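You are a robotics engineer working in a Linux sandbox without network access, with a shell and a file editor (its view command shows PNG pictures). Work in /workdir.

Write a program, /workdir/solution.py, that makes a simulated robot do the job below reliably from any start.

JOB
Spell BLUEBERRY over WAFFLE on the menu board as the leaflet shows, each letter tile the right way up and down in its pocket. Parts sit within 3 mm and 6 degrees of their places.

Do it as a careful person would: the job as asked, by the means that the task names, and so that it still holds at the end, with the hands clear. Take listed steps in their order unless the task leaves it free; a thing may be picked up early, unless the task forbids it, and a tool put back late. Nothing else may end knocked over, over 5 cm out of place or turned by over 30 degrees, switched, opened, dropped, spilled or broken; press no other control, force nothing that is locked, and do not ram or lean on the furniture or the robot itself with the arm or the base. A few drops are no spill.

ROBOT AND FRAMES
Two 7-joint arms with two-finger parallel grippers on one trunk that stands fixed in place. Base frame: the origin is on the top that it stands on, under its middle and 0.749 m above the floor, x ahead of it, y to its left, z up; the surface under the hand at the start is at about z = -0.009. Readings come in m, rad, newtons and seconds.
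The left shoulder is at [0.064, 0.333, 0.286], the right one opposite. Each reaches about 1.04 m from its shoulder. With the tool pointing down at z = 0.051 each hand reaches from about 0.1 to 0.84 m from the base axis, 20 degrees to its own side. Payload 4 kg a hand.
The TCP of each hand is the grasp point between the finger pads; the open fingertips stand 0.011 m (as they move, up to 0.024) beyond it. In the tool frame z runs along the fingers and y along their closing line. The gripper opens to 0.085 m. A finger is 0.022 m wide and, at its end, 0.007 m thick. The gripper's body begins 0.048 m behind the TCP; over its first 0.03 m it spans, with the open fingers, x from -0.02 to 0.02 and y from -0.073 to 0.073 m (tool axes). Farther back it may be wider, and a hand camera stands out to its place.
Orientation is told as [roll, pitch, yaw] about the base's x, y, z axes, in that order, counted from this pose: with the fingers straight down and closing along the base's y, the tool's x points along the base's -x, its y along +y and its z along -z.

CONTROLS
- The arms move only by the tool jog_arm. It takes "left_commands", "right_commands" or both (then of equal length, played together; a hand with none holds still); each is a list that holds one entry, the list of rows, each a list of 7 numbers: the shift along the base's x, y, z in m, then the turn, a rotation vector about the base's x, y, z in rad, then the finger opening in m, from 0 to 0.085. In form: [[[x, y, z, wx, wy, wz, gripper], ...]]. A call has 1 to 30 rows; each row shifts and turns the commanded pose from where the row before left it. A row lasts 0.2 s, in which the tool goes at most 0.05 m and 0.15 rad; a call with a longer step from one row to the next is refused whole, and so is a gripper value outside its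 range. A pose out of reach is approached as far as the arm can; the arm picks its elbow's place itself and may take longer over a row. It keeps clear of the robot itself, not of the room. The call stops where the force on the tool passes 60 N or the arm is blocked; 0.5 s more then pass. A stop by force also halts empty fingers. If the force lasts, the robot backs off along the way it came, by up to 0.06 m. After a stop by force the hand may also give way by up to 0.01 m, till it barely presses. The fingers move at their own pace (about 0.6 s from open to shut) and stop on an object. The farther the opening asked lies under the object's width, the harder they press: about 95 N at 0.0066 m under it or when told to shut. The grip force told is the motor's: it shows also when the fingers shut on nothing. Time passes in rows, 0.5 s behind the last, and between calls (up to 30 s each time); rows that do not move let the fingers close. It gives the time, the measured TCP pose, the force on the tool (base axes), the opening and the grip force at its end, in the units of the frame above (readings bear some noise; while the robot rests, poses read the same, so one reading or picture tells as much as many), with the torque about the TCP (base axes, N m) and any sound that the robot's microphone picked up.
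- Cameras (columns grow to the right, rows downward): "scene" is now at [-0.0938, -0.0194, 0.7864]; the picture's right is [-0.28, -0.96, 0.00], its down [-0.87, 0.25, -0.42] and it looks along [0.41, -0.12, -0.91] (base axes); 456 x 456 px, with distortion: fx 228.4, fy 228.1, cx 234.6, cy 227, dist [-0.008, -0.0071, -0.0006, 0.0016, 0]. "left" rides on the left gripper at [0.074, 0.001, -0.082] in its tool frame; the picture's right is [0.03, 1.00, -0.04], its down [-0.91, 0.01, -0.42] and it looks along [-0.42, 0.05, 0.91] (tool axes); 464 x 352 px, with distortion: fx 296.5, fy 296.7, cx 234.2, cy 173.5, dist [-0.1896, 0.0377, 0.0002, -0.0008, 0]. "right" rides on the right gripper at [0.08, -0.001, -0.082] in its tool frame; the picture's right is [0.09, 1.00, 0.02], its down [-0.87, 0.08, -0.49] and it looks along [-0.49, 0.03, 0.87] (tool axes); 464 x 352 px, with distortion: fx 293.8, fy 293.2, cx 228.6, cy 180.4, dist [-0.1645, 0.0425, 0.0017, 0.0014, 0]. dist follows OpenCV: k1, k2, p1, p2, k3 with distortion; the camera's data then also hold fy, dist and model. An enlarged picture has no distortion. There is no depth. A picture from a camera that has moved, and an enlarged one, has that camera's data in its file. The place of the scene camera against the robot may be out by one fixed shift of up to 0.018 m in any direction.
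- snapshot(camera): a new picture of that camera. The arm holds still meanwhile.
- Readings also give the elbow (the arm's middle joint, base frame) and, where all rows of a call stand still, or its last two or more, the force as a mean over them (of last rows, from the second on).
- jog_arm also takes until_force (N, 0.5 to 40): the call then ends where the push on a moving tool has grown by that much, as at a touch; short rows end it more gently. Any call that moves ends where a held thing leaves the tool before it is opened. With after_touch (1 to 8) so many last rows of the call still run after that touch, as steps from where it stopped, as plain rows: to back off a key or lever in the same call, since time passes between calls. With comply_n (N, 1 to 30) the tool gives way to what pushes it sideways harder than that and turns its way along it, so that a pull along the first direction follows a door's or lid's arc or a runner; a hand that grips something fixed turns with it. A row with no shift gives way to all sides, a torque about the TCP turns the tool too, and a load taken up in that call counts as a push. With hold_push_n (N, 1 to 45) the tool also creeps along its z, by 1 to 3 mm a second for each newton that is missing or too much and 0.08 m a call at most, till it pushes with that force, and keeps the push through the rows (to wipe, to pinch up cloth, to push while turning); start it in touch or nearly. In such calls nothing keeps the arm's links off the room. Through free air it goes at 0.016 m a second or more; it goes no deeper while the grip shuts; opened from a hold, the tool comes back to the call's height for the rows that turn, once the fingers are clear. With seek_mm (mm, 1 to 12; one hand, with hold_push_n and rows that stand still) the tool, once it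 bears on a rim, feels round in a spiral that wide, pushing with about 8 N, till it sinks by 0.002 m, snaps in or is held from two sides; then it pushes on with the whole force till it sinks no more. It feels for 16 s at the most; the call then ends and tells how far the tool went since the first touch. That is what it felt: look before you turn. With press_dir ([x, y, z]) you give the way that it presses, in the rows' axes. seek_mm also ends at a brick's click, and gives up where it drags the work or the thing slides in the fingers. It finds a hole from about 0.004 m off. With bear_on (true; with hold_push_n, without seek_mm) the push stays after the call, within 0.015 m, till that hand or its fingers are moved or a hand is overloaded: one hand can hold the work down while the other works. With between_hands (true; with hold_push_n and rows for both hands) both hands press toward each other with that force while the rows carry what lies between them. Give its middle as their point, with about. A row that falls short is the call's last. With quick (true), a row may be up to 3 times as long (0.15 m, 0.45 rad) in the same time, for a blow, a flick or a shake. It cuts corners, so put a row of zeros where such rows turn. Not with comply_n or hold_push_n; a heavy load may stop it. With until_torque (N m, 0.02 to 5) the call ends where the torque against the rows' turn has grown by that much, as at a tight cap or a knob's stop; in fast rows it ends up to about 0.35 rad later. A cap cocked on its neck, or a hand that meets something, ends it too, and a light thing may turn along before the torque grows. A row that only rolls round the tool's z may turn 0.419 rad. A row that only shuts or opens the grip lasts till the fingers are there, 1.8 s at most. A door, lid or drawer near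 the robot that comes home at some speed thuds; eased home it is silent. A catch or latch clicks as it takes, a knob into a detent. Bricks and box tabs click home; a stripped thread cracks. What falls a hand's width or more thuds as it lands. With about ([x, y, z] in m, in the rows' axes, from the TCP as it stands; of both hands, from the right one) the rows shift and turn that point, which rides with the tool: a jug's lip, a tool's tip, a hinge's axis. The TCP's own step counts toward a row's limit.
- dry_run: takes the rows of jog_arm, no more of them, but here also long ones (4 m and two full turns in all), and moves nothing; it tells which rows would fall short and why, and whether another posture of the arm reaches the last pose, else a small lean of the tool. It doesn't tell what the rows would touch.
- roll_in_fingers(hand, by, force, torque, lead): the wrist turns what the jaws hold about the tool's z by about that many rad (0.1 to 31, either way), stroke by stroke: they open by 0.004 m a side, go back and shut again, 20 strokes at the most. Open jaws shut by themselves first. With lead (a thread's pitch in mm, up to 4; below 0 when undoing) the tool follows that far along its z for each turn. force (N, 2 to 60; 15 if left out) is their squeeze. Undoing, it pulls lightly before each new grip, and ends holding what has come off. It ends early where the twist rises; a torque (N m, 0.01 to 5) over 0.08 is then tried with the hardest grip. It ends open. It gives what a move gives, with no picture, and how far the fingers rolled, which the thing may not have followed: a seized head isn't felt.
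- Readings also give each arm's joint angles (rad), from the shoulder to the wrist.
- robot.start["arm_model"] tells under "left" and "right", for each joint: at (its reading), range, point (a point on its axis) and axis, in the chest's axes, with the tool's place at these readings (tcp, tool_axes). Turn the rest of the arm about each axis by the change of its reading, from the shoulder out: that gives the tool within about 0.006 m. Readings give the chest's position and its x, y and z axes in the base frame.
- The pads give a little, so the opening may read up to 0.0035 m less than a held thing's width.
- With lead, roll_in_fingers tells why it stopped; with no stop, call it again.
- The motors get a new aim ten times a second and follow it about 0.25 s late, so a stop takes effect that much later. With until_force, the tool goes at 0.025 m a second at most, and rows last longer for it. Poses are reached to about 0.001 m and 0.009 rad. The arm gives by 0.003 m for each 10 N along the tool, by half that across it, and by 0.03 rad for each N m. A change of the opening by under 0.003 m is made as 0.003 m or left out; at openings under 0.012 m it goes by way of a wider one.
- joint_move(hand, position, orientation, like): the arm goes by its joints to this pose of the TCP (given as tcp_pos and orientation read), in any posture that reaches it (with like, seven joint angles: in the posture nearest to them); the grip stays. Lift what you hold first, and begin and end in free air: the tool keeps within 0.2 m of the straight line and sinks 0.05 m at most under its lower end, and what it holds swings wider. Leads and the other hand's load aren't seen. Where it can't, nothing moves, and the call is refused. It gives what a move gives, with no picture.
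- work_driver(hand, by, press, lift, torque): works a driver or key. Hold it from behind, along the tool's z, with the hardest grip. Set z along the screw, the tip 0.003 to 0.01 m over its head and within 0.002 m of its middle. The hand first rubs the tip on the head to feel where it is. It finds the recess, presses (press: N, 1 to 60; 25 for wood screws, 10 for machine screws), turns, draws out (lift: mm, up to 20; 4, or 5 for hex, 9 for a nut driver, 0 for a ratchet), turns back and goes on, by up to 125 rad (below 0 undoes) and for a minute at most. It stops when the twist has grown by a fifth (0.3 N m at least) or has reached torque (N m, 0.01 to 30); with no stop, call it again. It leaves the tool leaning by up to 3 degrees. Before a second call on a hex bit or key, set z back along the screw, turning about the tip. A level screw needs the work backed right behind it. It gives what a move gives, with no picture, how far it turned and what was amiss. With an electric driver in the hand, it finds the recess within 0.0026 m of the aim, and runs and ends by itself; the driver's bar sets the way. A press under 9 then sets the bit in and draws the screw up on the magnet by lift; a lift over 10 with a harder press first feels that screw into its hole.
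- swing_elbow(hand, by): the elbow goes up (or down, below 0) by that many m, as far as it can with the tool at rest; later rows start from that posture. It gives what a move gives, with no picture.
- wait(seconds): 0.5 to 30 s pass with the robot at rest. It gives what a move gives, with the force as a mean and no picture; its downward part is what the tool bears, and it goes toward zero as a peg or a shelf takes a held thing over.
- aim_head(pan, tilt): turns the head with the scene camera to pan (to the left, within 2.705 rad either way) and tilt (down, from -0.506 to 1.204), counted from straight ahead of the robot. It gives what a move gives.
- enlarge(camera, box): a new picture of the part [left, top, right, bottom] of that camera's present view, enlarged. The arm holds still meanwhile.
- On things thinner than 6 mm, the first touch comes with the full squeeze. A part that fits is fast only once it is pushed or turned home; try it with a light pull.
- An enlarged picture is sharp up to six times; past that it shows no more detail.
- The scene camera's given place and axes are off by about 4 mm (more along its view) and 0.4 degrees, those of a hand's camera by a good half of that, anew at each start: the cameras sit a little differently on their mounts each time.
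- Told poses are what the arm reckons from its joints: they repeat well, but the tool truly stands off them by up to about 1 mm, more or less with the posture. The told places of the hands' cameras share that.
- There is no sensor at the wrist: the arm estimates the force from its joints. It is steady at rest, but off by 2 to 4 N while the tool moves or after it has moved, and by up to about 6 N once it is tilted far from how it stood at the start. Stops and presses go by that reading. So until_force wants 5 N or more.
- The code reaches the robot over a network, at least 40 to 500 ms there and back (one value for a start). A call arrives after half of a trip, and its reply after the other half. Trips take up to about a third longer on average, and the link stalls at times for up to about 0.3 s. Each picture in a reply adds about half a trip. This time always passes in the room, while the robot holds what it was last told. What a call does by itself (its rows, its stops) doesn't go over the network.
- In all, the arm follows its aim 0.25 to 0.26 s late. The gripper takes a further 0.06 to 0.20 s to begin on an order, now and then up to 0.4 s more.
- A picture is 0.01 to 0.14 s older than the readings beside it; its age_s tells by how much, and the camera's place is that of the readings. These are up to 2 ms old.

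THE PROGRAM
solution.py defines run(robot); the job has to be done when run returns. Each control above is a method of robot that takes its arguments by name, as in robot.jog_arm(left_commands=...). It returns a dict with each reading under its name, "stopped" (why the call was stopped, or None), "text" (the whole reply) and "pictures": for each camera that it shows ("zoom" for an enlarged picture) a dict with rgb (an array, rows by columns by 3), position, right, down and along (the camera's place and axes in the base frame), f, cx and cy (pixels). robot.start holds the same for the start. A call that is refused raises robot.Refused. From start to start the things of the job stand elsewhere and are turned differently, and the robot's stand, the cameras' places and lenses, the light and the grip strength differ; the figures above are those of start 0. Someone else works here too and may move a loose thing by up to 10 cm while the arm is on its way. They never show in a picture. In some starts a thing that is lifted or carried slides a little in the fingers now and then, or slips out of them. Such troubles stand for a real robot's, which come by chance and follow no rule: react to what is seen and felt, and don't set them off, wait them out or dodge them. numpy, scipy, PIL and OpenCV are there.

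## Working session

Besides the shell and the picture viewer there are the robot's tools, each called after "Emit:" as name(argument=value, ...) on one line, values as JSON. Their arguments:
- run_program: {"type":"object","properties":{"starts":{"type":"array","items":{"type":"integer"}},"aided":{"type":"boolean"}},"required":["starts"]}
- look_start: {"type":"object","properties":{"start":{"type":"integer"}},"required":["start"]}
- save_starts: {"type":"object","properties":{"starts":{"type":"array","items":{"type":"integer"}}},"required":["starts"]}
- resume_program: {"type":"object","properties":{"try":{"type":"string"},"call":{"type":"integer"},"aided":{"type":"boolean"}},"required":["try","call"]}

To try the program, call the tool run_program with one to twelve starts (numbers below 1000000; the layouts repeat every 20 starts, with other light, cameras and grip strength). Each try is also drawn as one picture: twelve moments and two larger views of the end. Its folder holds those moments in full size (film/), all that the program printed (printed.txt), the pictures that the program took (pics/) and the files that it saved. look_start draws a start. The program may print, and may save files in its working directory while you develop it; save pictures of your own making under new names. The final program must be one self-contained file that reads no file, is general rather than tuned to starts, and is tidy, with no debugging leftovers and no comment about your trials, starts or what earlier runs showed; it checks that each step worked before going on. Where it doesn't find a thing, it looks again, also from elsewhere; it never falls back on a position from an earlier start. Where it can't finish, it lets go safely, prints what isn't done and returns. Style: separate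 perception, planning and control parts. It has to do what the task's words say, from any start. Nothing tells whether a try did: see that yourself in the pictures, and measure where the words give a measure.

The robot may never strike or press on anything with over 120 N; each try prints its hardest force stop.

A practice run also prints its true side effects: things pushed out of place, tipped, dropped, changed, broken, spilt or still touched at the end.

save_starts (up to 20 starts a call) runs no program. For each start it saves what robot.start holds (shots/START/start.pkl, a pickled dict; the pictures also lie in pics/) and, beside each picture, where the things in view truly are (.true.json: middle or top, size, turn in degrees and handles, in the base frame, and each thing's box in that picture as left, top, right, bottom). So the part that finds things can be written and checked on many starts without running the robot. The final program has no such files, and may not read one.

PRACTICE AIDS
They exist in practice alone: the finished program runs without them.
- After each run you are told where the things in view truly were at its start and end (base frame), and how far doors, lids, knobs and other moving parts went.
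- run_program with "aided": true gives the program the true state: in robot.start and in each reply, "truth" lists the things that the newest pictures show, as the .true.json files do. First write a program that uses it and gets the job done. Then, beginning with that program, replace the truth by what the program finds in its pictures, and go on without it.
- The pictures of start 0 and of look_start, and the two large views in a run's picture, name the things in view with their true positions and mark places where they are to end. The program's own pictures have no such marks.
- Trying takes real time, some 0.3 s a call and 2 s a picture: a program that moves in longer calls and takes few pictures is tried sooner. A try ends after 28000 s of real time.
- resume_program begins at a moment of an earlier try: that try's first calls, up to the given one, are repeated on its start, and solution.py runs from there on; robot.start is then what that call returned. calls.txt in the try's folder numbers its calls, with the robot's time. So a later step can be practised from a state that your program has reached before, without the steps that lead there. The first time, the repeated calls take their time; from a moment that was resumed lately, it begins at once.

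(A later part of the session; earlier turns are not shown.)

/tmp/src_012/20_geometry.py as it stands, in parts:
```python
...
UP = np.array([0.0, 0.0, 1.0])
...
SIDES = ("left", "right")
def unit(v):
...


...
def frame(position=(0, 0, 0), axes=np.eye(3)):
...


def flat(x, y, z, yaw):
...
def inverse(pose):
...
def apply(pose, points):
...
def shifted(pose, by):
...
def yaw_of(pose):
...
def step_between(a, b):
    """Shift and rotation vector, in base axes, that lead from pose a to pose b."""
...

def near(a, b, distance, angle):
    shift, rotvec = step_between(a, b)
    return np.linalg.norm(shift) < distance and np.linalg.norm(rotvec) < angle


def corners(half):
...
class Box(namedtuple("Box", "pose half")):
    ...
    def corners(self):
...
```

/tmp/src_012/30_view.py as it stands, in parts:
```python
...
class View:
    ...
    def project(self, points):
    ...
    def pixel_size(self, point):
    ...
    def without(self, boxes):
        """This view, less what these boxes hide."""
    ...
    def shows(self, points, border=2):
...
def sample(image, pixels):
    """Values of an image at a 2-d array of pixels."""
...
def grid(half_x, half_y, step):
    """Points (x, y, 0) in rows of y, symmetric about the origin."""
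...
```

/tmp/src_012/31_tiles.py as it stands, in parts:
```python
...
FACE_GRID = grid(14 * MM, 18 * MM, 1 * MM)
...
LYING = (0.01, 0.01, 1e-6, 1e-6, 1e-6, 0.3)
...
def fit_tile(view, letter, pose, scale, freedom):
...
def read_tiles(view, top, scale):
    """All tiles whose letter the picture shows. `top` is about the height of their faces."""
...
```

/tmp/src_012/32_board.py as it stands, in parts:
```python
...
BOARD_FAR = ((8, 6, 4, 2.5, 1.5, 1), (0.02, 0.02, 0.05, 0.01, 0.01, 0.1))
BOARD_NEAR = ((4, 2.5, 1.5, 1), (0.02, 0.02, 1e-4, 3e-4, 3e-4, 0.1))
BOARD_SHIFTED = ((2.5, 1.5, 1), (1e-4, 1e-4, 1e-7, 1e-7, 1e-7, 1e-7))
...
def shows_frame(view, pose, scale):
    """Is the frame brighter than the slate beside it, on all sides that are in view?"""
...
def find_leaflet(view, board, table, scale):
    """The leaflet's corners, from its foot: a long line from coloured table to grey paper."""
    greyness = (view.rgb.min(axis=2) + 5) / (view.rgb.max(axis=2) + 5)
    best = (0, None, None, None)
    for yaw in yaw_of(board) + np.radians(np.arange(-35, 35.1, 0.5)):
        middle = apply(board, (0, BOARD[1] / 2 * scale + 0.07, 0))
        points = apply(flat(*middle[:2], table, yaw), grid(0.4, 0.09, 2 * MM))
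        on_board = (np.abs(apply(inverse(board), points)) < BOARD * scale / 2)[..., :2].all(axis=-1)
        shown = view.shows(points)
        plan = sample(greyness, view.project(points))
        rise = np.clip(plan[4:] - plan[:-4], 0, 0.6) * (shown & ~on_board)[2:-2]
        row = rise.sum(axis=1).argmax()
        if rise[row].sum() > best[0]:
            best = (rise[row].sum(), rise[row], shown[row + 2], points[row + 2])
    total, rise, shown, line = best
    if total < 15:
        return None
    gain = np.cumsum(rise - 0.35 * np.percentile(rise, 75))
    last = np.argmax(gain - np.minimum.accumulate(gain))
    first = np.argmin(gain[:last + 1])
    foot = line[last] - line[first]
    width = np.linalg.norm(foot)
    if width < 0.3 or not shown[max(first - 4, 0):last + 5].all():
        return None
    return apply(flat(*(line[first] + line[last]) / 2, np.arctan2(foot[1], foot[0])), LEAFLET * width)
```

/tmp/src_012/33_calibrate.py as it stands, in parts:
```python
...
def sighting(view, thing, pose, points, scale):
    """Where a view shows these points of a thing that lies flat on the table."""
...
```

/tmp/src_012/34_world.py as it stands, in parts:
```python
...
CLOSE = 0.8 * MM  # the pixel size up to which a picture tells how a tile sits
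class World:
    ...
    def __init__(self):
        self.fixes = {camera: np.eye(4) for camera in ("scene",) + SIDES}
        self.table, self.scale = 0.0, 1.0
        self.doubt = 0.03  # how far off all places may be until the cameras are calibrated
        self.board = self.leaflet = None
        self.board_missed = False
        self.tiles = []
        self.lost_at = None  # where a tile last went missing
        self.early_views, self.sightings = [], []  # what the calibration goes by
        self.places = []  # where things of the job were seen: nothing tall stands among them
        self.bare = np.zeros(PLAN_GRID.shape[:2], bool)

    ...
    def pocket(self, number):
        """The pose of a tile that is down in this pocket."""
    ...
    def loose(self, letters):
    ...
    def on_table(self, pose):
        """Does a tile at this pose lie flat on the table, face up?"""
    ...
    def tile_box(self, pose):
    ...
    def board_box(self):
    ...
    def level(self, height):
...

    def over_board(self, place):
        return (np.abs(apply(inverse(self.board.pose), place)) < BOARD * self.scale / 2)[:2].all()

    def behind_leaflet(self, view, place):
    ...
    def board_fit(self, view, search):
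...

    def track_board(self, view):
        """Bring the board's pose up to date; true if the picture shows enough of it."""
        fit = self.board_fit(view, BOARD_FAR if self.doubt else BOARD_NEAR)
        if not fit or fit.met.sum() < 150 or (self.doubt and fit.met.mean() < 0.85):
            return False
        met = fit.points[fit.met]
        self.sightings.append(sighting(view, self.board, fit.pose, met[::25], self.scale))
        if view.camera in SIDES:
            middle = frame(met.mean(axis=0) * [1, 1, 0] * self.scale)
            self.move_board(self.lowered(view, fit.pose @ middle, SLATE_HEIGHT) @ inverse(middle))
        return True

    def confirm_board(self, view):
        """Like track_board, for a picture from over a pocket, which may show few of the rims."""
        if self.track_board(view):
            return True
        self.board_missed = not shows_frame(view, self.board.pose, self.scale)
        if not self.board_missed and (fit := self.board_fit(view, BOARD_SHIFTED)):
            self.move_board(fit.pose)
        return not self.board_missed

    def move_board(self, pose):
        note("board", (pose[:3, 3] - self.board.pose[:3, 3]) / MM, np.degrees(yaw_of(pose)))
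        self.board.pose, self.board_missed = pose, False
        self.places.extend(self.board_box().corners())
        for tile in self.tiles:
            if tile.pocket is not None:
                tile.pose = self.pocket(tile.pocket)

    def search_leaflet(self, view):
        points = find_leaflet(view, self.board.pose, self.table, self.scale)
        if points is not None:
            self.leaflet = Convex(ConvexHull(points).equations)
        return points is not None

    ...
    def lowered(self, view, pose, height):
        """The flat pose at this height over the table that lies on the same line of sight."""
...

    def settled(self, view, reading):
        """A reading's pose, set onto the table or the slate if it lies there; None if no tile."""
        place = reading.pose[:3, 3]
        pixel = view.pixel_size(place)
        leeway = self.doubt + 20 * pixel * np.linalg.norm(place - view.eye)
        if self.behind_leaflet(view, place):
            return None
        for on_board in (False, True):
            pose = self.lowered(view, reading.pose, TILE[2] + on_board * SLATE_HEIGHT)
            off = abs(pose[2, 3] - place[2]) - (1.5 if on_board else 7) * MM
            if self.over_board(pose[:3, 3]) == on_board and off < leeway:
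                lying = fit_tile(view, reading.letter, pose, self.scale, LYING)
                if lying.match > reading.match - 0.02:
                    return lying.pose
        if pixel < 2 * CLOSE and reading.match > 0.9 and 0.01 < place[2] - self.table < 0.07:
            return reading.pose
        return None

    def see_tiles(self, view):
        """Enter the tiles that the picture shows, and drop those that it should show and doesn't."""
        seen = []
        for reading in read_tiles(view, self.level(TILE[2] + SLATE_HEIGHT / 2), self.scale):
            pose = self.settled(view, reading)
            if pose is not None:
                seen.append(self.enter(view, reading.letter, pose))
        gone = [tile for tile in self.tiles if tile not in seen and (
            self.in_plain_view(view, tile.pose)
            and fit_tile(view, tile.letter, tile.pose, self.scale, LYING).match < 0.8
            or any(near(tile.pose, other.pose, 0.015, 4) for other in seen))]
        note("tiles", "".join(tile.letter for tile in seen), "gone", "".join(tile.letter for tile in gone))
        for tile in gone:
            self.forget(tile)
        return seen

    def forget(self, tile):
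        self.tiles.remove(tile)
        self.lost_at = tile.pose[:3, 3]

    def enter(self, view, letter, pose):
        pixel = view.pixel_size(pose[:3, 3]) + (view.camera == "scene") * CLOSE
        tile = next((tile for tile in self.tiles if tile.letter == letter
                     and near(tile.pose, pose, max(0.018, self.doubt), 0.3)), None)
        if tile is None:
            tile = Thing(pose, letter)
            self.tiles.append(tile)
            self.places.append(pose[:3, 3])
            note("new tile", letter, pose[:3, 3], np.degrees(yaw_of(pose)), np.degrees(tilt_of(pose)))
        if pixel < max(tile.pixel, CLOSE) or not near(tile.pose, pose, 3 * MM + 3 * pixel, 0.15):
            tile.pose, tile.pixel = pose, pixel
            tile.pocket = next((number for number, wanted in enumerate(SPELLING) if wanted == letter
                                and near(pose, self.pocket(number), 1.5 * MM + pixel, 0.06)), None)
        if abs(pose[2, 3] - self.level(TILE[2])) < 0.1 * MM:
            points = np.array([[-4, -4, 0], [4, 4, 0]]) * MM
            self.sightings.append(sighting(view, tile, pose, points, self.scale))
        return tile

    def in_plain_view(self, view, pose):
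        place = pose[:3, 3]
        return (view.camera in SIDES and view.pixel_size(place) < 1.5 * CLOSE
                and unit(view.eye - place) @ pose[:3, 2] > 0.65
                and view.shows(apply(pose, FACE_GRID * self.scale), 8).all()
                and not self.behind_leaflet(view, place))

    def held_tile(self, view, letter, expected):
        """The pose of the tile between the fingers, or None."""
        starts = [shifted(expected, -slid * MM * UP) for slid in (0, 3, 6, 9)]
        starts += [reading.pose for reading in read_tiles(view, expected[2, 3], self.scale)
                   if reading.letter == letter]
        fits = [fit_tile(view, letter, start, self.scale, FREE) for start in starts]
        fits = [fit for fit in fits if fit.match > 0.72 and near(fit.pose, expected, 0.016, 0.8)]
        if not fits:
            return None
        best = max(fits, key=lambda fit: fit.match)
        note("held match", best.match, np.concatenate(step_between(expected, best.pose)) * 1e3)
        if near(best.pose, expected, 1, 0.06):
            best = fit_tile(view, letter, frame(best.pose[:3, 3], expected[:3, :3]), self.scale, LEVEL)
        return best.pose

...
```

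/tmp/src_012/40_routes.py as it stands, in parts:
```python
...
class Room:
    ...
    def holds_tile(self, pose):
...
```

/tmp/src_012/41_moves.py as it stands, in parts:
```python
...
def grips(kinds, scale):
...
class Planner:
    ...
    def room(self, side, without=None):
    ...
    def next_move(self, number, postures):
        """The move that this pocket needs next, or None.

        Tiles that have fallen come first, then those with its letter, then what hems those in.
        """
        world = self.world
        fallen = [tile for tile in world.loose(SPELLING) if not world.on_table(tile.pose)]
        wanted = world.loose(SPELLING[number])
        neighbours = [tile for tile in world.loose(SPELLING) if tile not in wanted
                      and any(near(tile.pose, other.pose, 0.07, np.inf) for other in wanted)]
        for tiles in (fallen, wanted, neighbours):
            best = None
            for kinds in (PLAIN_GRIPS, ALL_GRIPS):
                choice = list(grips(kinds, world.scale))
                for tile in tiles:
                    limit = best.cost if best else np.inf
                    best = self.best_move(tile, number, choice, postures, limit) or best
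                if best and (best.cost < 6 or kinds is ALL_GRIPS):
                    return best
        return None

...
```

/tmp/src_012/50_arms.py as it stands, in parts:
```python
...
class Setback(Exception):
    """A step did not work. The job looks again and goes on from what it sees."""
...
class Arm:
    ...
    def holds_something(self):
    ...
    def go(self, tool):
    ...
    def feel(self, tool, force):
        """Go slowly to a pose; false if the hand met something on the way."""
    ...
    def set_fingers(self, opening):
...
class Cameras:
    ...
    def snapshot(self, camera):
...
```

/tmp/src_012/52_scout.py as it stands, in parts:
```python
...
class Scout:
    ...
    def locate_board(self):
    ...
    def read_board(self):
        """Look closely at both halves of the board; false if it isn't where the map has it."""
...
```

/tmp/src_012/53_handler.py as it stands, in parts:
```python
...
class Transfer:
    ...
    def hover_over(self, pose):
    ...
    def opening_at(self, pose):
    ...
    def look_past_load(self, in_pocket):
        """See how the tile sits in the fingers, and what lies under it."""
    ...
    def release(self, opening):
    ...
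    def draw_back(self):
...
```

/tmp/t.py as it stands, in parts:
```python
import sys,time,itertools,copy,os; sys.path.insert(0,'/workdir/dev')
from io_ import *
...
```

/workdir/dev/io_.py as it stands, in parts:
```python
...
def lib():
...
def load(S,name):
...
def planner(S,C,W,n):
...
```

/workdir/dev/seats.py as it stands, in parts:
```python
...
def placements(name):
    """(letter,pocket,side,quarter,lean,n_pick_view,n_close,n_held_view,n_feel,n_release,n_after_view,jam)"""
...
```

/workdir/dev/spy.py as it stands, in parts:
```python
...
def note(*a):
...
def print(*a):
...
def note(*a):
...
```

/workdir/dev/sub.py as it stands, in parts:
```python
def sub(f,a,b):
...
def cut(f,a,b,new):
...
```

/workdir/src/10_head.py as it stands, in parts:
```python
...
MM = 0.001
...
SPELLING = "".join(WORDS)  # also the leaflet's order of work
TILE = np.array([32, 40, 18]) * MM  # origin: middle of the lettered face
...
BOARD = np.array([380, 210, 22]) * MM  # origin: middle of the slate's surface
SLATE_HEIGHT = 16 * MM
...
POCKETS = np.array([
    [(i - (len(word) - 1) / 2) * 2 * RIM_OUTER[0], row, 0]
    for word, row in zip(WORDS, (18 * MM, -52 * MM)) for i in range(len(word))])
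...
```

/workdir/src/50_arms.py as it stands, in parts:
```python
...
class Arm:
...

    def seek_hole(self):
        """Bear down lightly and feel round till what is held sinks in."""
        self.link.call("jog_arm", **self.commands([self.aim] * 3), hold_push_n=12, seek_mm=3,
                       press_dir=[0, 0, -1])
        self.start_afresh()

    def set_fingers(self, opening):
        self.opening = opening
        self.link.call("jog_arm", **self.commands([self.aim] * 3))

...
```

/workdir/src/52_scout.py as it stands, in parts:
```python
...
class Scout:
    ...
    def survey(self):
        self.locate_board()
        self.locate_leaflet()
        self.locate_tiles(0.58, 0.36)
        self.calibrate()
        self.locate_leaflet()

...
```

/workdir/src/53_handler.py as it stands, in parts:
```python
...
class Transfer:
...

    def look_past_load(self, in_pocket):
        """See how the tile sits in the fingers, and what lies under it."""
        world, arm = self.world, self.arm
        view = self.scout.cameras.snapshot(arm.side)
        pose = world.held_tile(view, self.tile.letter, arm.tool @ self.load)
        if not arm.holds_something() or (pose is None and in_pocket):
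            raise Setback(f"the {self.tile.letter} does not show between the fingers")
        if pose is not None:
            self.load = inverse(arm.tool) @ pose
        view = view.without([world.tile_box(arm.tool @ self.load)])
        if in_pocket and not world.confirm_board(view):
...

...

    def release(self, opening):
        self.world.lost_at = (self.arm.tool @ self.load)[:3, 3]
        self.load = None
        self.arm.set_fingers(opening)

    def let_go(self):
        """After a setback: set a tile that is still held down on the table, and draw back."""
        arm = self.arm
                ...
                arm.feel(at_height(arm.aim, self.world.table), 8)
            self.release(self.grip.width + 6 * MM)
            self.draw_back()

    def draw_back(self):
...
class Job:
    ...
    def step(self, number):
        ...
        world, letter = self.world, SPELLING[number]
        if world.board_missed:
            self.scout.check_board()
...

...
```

View /workdir/my/a.png

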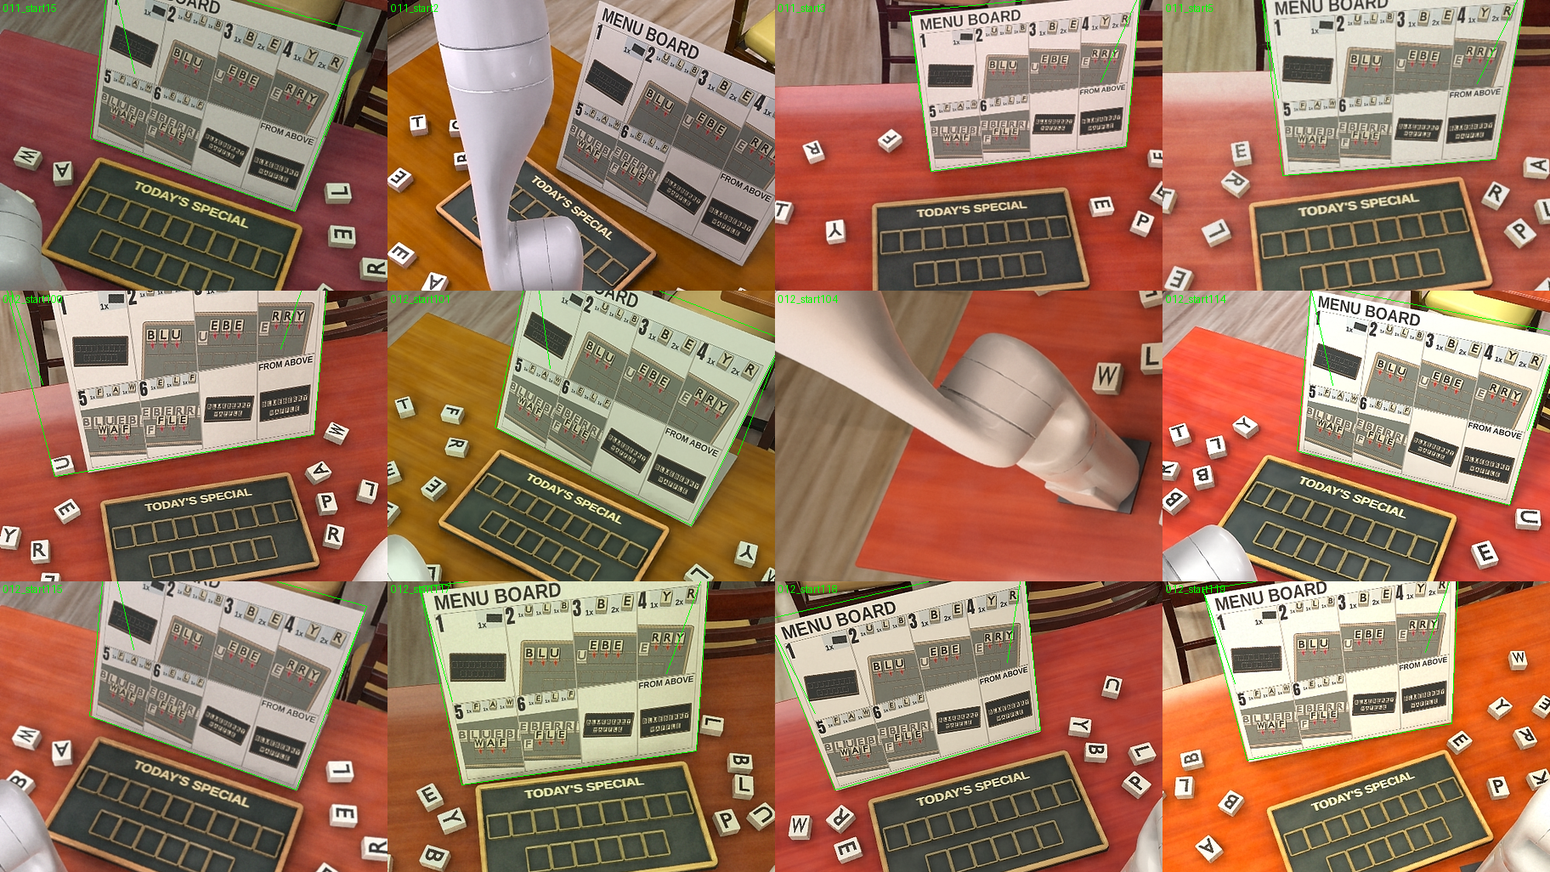

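```bash
cd /workdir && cat > /tmp/e7.py <<'EOF'
import sys; sys.path.insert(0,'/workdir/dev')
from sub import *
cut('32_board.py','    best = (0, None','    foot = line[last]','''    middle = apply(board, (0, BOARD[1] / 2 * scale + 0.07, 0))
    lines = []
    for yaw in yaw_of(board) + np.radians(np.arange(-35, 35.1, 0.5)):
        points = apply(flat(*middle[:2], table, yaw), grid(0.4, 0.09, 2 * MM))
        on_board = (np.abs(apply(inverse(board), points)) < BOARD * scale / 2)[..., :2].all(axis=-1)
        plan = sample(greyness, view.project(points))
        rise = np.clip(plan[4:] - plan[:-4], 0, 0.6) * (view.shows(points) & ~on_board)[2:-2]
        row = rise.sum(axis=1).argmax()
        lines.append((rise[row], plan[row + 4], points[row + 2].copy()))
    rise, behind, line = max(lines, key=lambda line: line[0].sum())
    if rise.sum() < 15:
        return None
    step, shown = np.percentile(rise, 75), view.shows(line)
    paper = behind > np.median(behind[rise >= step]) - 0.55 * step
    gain = np.cumsum(np.where(paper, np.where(rise > 0.35 * step, 1, -0.3), -4))
    last = np.argmax(gain - np.minimum.accumulate(gain))
    first = np.argmin(gain[:last + 1])
''')
cut('34_world.py','    def track_board','    def search_leaflet','''    def track_board(self, view):
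        """Bring the board's pose up to date, and give the fit if the picture shows enough of it."""
        fit = self.board_fit(view, BOARD_FAR if self.doubt else BOARD_NEAR)
        if not fit or fit.met.sum() < 150 or (self.doubt and fit.met.mean() < 0.85):
            return None
        met = fit.points[fit.met]
        self.sightings.append(sighting(view, self.board, fit.pose, met[::25], self.scale))
        if view.camera in SIDES:
            middle = frame(met.mean(axis=0) * [1, 1, 0] * self.scale)
            self.move_board(self.lowered(view, fit.pose @ middle, SLATE_HEIGHT) @ inverse(middle))
        return fit

    def sighted_pocket(self, view, number):
        """A pocket as a picture from over it shows it; None if the board is not there."""
        fit = self.track_board(view)
        if not fit and not shows_frame(view, self.board.pose, self.scale):
            return None
        fit = fit or self.board_fit(view, BOARD_SHIFTED) or self.board
        place = apply(fit.pose, (POCKETS[number] + TILE[2] * UP) * self.scale)
        return frame(place, self.board.pose[:3, :3])

    def move_board(self, pose):
        note("board", (pose[:3, 3] - self.board.pose[:3, 3]) / MM, np.degrees(yaw_of(pose)))
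        self.board.pose = pose
        self.places.extend(self.board_box().corners())
        for tile in self.tiles:
            self.move_tile(tile, tile.pose if tile.pocket is None else self.pocket(tile.pocket))

''')
cut('34_world.py','    def settled','    def forget','''    def settled(self, view, reading):
        """A reading's pose, set onto the table or the slate if it lies there; None if no tile."""
        place = reading.pose[:3, 3]
        pixel = view.pixel_size(place)
        leeway = self.doubt + 20 * pixel * np.linalg.norm(place - view.eye)
        if self.behind_leaflet(view, place):
            return None
        for on_board in (False, True):
            pose = self.lowered(view, reading.pose, TILE[2] + on_board * SLATE_HEIGHT)
            least, most = -leeway - 12 * MM, leeway + (1.5 if on_board else 7) * MM
            if self.over_board(pose) == on_board and least < place[2] - pose[2, 3] < most:
                lying = fit_tile(view, reading.letter, pose, self.scale, LYING)
                if lying.match > reading.match - 0.02:
                    return lying.pose
        foot = self.tile_box(reading.pose).corners()[:, 2].min() - self.table
        if (pixel < 1.5 * CLOSE and reading.match > 0.9 and self.shows_face(view, reading.pose)
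                and -leeway - 3 * MM < foot < 0.04):
            return shifted(reading.pose, (view.eye - place) * max(-foot, 0) / (view.eye - place)[2])
        return None

    def see_tiles(self, view):
        """Enter the tiles that the picture shows, and drop those that it should show and doesn't."""
        seen = []
        for reading in read_tiles(view, self.level(TILE[2] + SLATE_HEIGHT / 2), self.scale):
            pose = self.settled(view, reading)
            if pose is not None:
                known = {tile.letter for tile in self.tiles if near(tile.pose, pose, 0.015)}
                if self.shows_face(view, pose) or known <= {reading.letter}:
                    seen.append(self.enter(view, reading.letter, pose))
        gone = [tile for tile in self.tiles if tile not in seen and (
            self.in_plain_view(view, tile.pose)
            and fit_tile(view, tile.letter, tile.pose, self.scale, LYING).match < 0.8
            or any(near(tile.pose, other.pose, 0.015) for other in seen))]
        note("tiles", "".join(tile.letter for tile in seen), "gone", "".join(tile.letter for tile in gone))
        for tile in gone:
            self.forget(tile)
        return seen

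''')
cut('34_world.py','        pixel = view.pixel_size(pose[:3, 3]) + (','        tile = next','''        poor = view.camera == "scene" or not self.shows_face(view, pose)
        pixel = view.pixel_size(pose[:3, 3]) + poor * CLOSE
''')
cut('34_world.py','            tile.pose, tile.pixel = pose, pixel','            points = np.array([[-4','''            tile.pixel = pixel
            self.move_tile(tile, pose)
        if self.on_table(pose):
''')
cut('34_world.py','    def in_plain_view','    def held_tile','''    def move_tile(self, tile, pose):
        tile.pose = pose
        tile.pocket = next((number for number, letter in enumerate(SPELLING)
                            if letter == tile.letter and near(pose, self.pocket(number), 2.2 * MM, 0.06)), None)

    def shows_face(self, view, pose):
        return view.shows(apply(pose, FACE_GRID * self.scale), 4).mean() > 0.95

    def in_plain_view(self, view, pose):
        place = pose[:3, 3]
        return (view.camera in SIDES and view.pixel_size(place) < 1.5 * CLOSE
                and unit(view.eye - place) @ pose[:3, 2] > 0.65 and self.shows_face(view, pose)
                and not self.behind_leaflet(view, place))

''')
sub('34_world.py','''    def over_board(self, place):
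        return (np.abs(apply(inverse(self.board.pose), place)) <''','''    def over_board(self, pose):
        return (np.abs(apply(inverse(self.board.pose), pose[:3, 3])) <''')
sub('34_world.py','        self.board_missed = False\n','        self.board_in_doubt = False\n')
sub('20_geometry.py','def near(a, b, distance, angle):','def near(a, b, distance, angle=np.inf):')
sub('41_moves.py','0.07, np.inf)','0.07)')
sub('52_scout.py','''            self.locate_board()
            self.read_board()
''','''            self.locate_board()
            self.read_board()
        self.world.board_in_doubt = False
''')
sub('53_handler.py','if world.board_missed:','if world.board_in_doubt or any(world.over_board(tile.pose) for tile in world.loose(letter)):')
cut('53_handler.py','    def look_past_load','    def release','''    def look_past_load(self, target, pocket):
        """See how the tile sits in the fingers and what lies under it; gives the target anew."""
        world, arm, letter = self.world, self.arm, self.tile.letter
        view = self.scout.cameras.snapshot(arm.side)
        pose = world.held_tile(view, letter, arm.tool @ self.load)
        if not arm.holds_something() or (pose is None and pocket is not None):
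            raise Setback(f"the {letter} does not show between the fingers")
        if pose is not None:
            self.load = inverse(arm.tool) @ pose
        view = view.without([world.tile_box(arm.tool @ self.load)])
        if pocket is not None and (target := world.sighted_pocket(view, pocket)) is None:
            world.board_in_doubt = True
            raise Setback("the board does not show where it was")
        world.see_tiles(view)
        if not self.planner.room(arm.side).holds_tile(target):
            raise Setback(f"the place of the {letter} is not free")
        return target

    def place(self, target, pocket=None):
        """Carry the tile to a pose on the table or to a pocket, set it down by touch and let go.

        Where it stays up on a rim's chamfer, the next try goes the way that the chamfer pushed.
        """
        arm, nudge = self.arm, np.zeros(3)
        self.hover_over(target)
        for allowed in np.array([9] if pocket is None else [1.8, 1.8, 2.3, 3]) * MM:
            target = self.look_past_load(target, pocket)
            opening = self.opening_at(target if pocket is None else self.world.pocket(pocket))
            tool = shifted(target @ inverse(self.load), nudge)
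            arm.go(shifted(tool, 20 * MM * UP))
            free = np.array(arm.reading("ft_force"))
            arm.feel(shifted(tool, -2 * MM * UP), 12)
            note("seat", np.concatenate(step_between(tool, arm.tool)) * 1e3, arm.reading("ft_force") - free)
            if arm.tool[2, 3] - tool[2, 3] < allowed or not arm.holds_something():
                self.release(opening)
                return
            nudge += 0.7 * MM * unit((arm.reading("ft_force") - free) * [1, 1, 0])
            note("sought", nudge * 1e3)
            self.draw_back()
        self.world.board_in_doubt = pocket is not None
        raise Setback(f"the {self.tile.letter} does not go down")

''')
sub('53_handler.py','''        self.arm.set_fingers(opening)

''','''        self.arm.set_fingers(opening)
        self.draw_back()

''')
sub('53_handler.py','''            self.release(self.grip.width + 6 * MM)
            self.draw_back()
''','''            self.release(self.grip.width + 6 * MM)
''')
cut('50_arms.py','    def seek_hole','    def set_fingers','')
EOF
python3 /tmp/e7.py; ./build.sh; sed -i 's/^sheet.*//' /tmp/t.py; python3 /tmp/t.py | tail -12 | tr '\n' ';'; cat > /tmp/t2.py <<'EOF'
import sys; sys.path.insert(0,'/workdir/dev')
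from seats import *
S=lib(); D=[]
for name in ['012_start117','012_start119','012_start101','012_start104','012_start115','012_start100']:
    C,V,W=load(S,name); R={c[0]:c[3] for c in C}
    for c in placements(name):
        if c['pocket'] is None: continue
        h=c['side']; w=W[c['held']]; v=V[c['held']]; g=[g for g in S.grips(((c['lean'],),(10,),(0,)),w.scale) if g.quarter==c['q']][0]
        T=tool(S,v.r,h); held=w.held_tile(v,c['letter'],T@S.inverse(g.tool)); ld=S.inverse(T)@held
        A=w.sighted_pocket(v.without([w.tile_box(held)]),c['pocket']); P=w.pocket(c['pocket']); sg=1 if c['q']==2 else -1
        lv=S.fit_tile(V[c['after']],c['letter'],P,w.scale,S.LEVEL).pose
        f=lambda p:(S.apply(S.inverse(P),p[:3,3])*1e3*[sg,sg,1])
        D.append(np.r_[f(A),f(lv),f(tool(S,R[c['feel']],h)@ld),'sought' in c])
D=np.array(D); ok=D[:,9]==0; print('\n3D pocket',D[:,:3].mean(0),D[:,:3].std(0)); print('seated - lowered',D[ok,3:6].mean(0),D[ok,3:6].std(0)); E=D[:,3:6]-D[:,:3]; print('seated - 3D',E[ok].mean(0),E[ok].std(0))
print('feel - lowered',D[ok,6:9].mean(0),D[ok,6:9].std(0)); E=D[:,6:9]-D[:,:3]; print('feel - 3D',E[ok].mean(0),E[ok].std(0),E[ok].max(0)); print(E[~ok].round(1).tolist())
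EOF
python3 /tmp/t2.py
```

```text
1962 solution.py
011_start15 0.432 1.079;011_start2 None 0.965;011_start3 0.394 0.95;011_start5 0.412 1.049;012_start100 0.454 0.945;012_start101 0.44 0.958;012_start104 None 1.071;012_start114 0.42 1.013;012_start115 0.432 1.077;012_start117 0.454 1.034;012_start118 0.41 1.0;012_start119 0.404 0.945;
3D pocket [-0.0944 -0.0176 -0.2312] [0.2111 0.2322 0.3269]
seated - lowered [-0.1749 -0.0381 -0.4796] [0.3933 0.3855 0.54  ]
seated - 3D [-0.0578 -0.0118 -0.2261] [0.3729 0.335  0.4632]
feel - lowered [-0.2877 -0.1208 -0.4151] [0.3564 0.4174 0.7591]
feel - 3D [-0.1706 -0.0945 -0.1615] [0.3624 0.3386 0.6666] [0.6545 1.285  2.3632]
[[-0.2, -0.3, 2.8], [0.6, -0.4, 3.7], [-0.3, 0.2, 3.0], [0.1, 0.5, 3.3], [-0.2, -0.4, 2.7], [-0.1, -0.2, 2.5], [0.3, 0.3, 3.5], [0.1, 0.4, 2.7], [0.4, 0.2, 2.7], [0.9, 0.4, 3.1], [0.8, -0.1, 3.7], [-0.3, 0.1, 2.8], [-0.1, -0.2, 2.7], [1.1, 0.3, 3.4]]
```

```bash
cd /workdir && ls && cat build.sh && wc -l src/*.py dev/*.py && ls -d */ | head -50
```

```text
build.sh
dev
my
pics
runs
shots
solution.py
src
start0
#!/bin/bash
cd /workdir && cat src/*.py dev/spy.py > solution.py && python3 -c "import ast;ast.parse(open('solution.py').read())" && wc -l solution.py
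   101 src/10_head.py
    94 src/20_geometry.py
    90 src/25_robot.py
   162 src/30_view.py
   153 src/31_tiles.py
   144 src/32_board.py
    60 src/33_calibrate.py
   240 src/34_world.py
   153 src/40_routes.py
   211 src/41_moves.py
   134 src/50_arms.py
    49 src/51_pilot.py
   114 src/52_scout.py
   210 src/53_handler.py
    35 dev/base.py
    35 dev/collect.py
    18 dev/glyph2.py
    21 dev/glyph3.py
    15 dev/glyph4.py
    46 dev/io_.py
    24 dev/k1.py
    26 dev/m1.py
    60 dev/m2.py
    67 dev/m3.py
    27 dev/m4.py
    35 dev/seats.py
    13 dev/setglyphs.py
    16 dev/sheet.py
     9 dev/show.py
    47 dev/spy.py
     4 dev/sub.py
    28 dev/t1.py
    20 dev/t2.py
    39 dev/t3.py
    21 dev/t4.py
    43 dev/t5.py
    13 dev/truths.py
    14 dev/why.py
  2591 total
dev/
my/
pics/
runs/
shots/
src/
start0/
```

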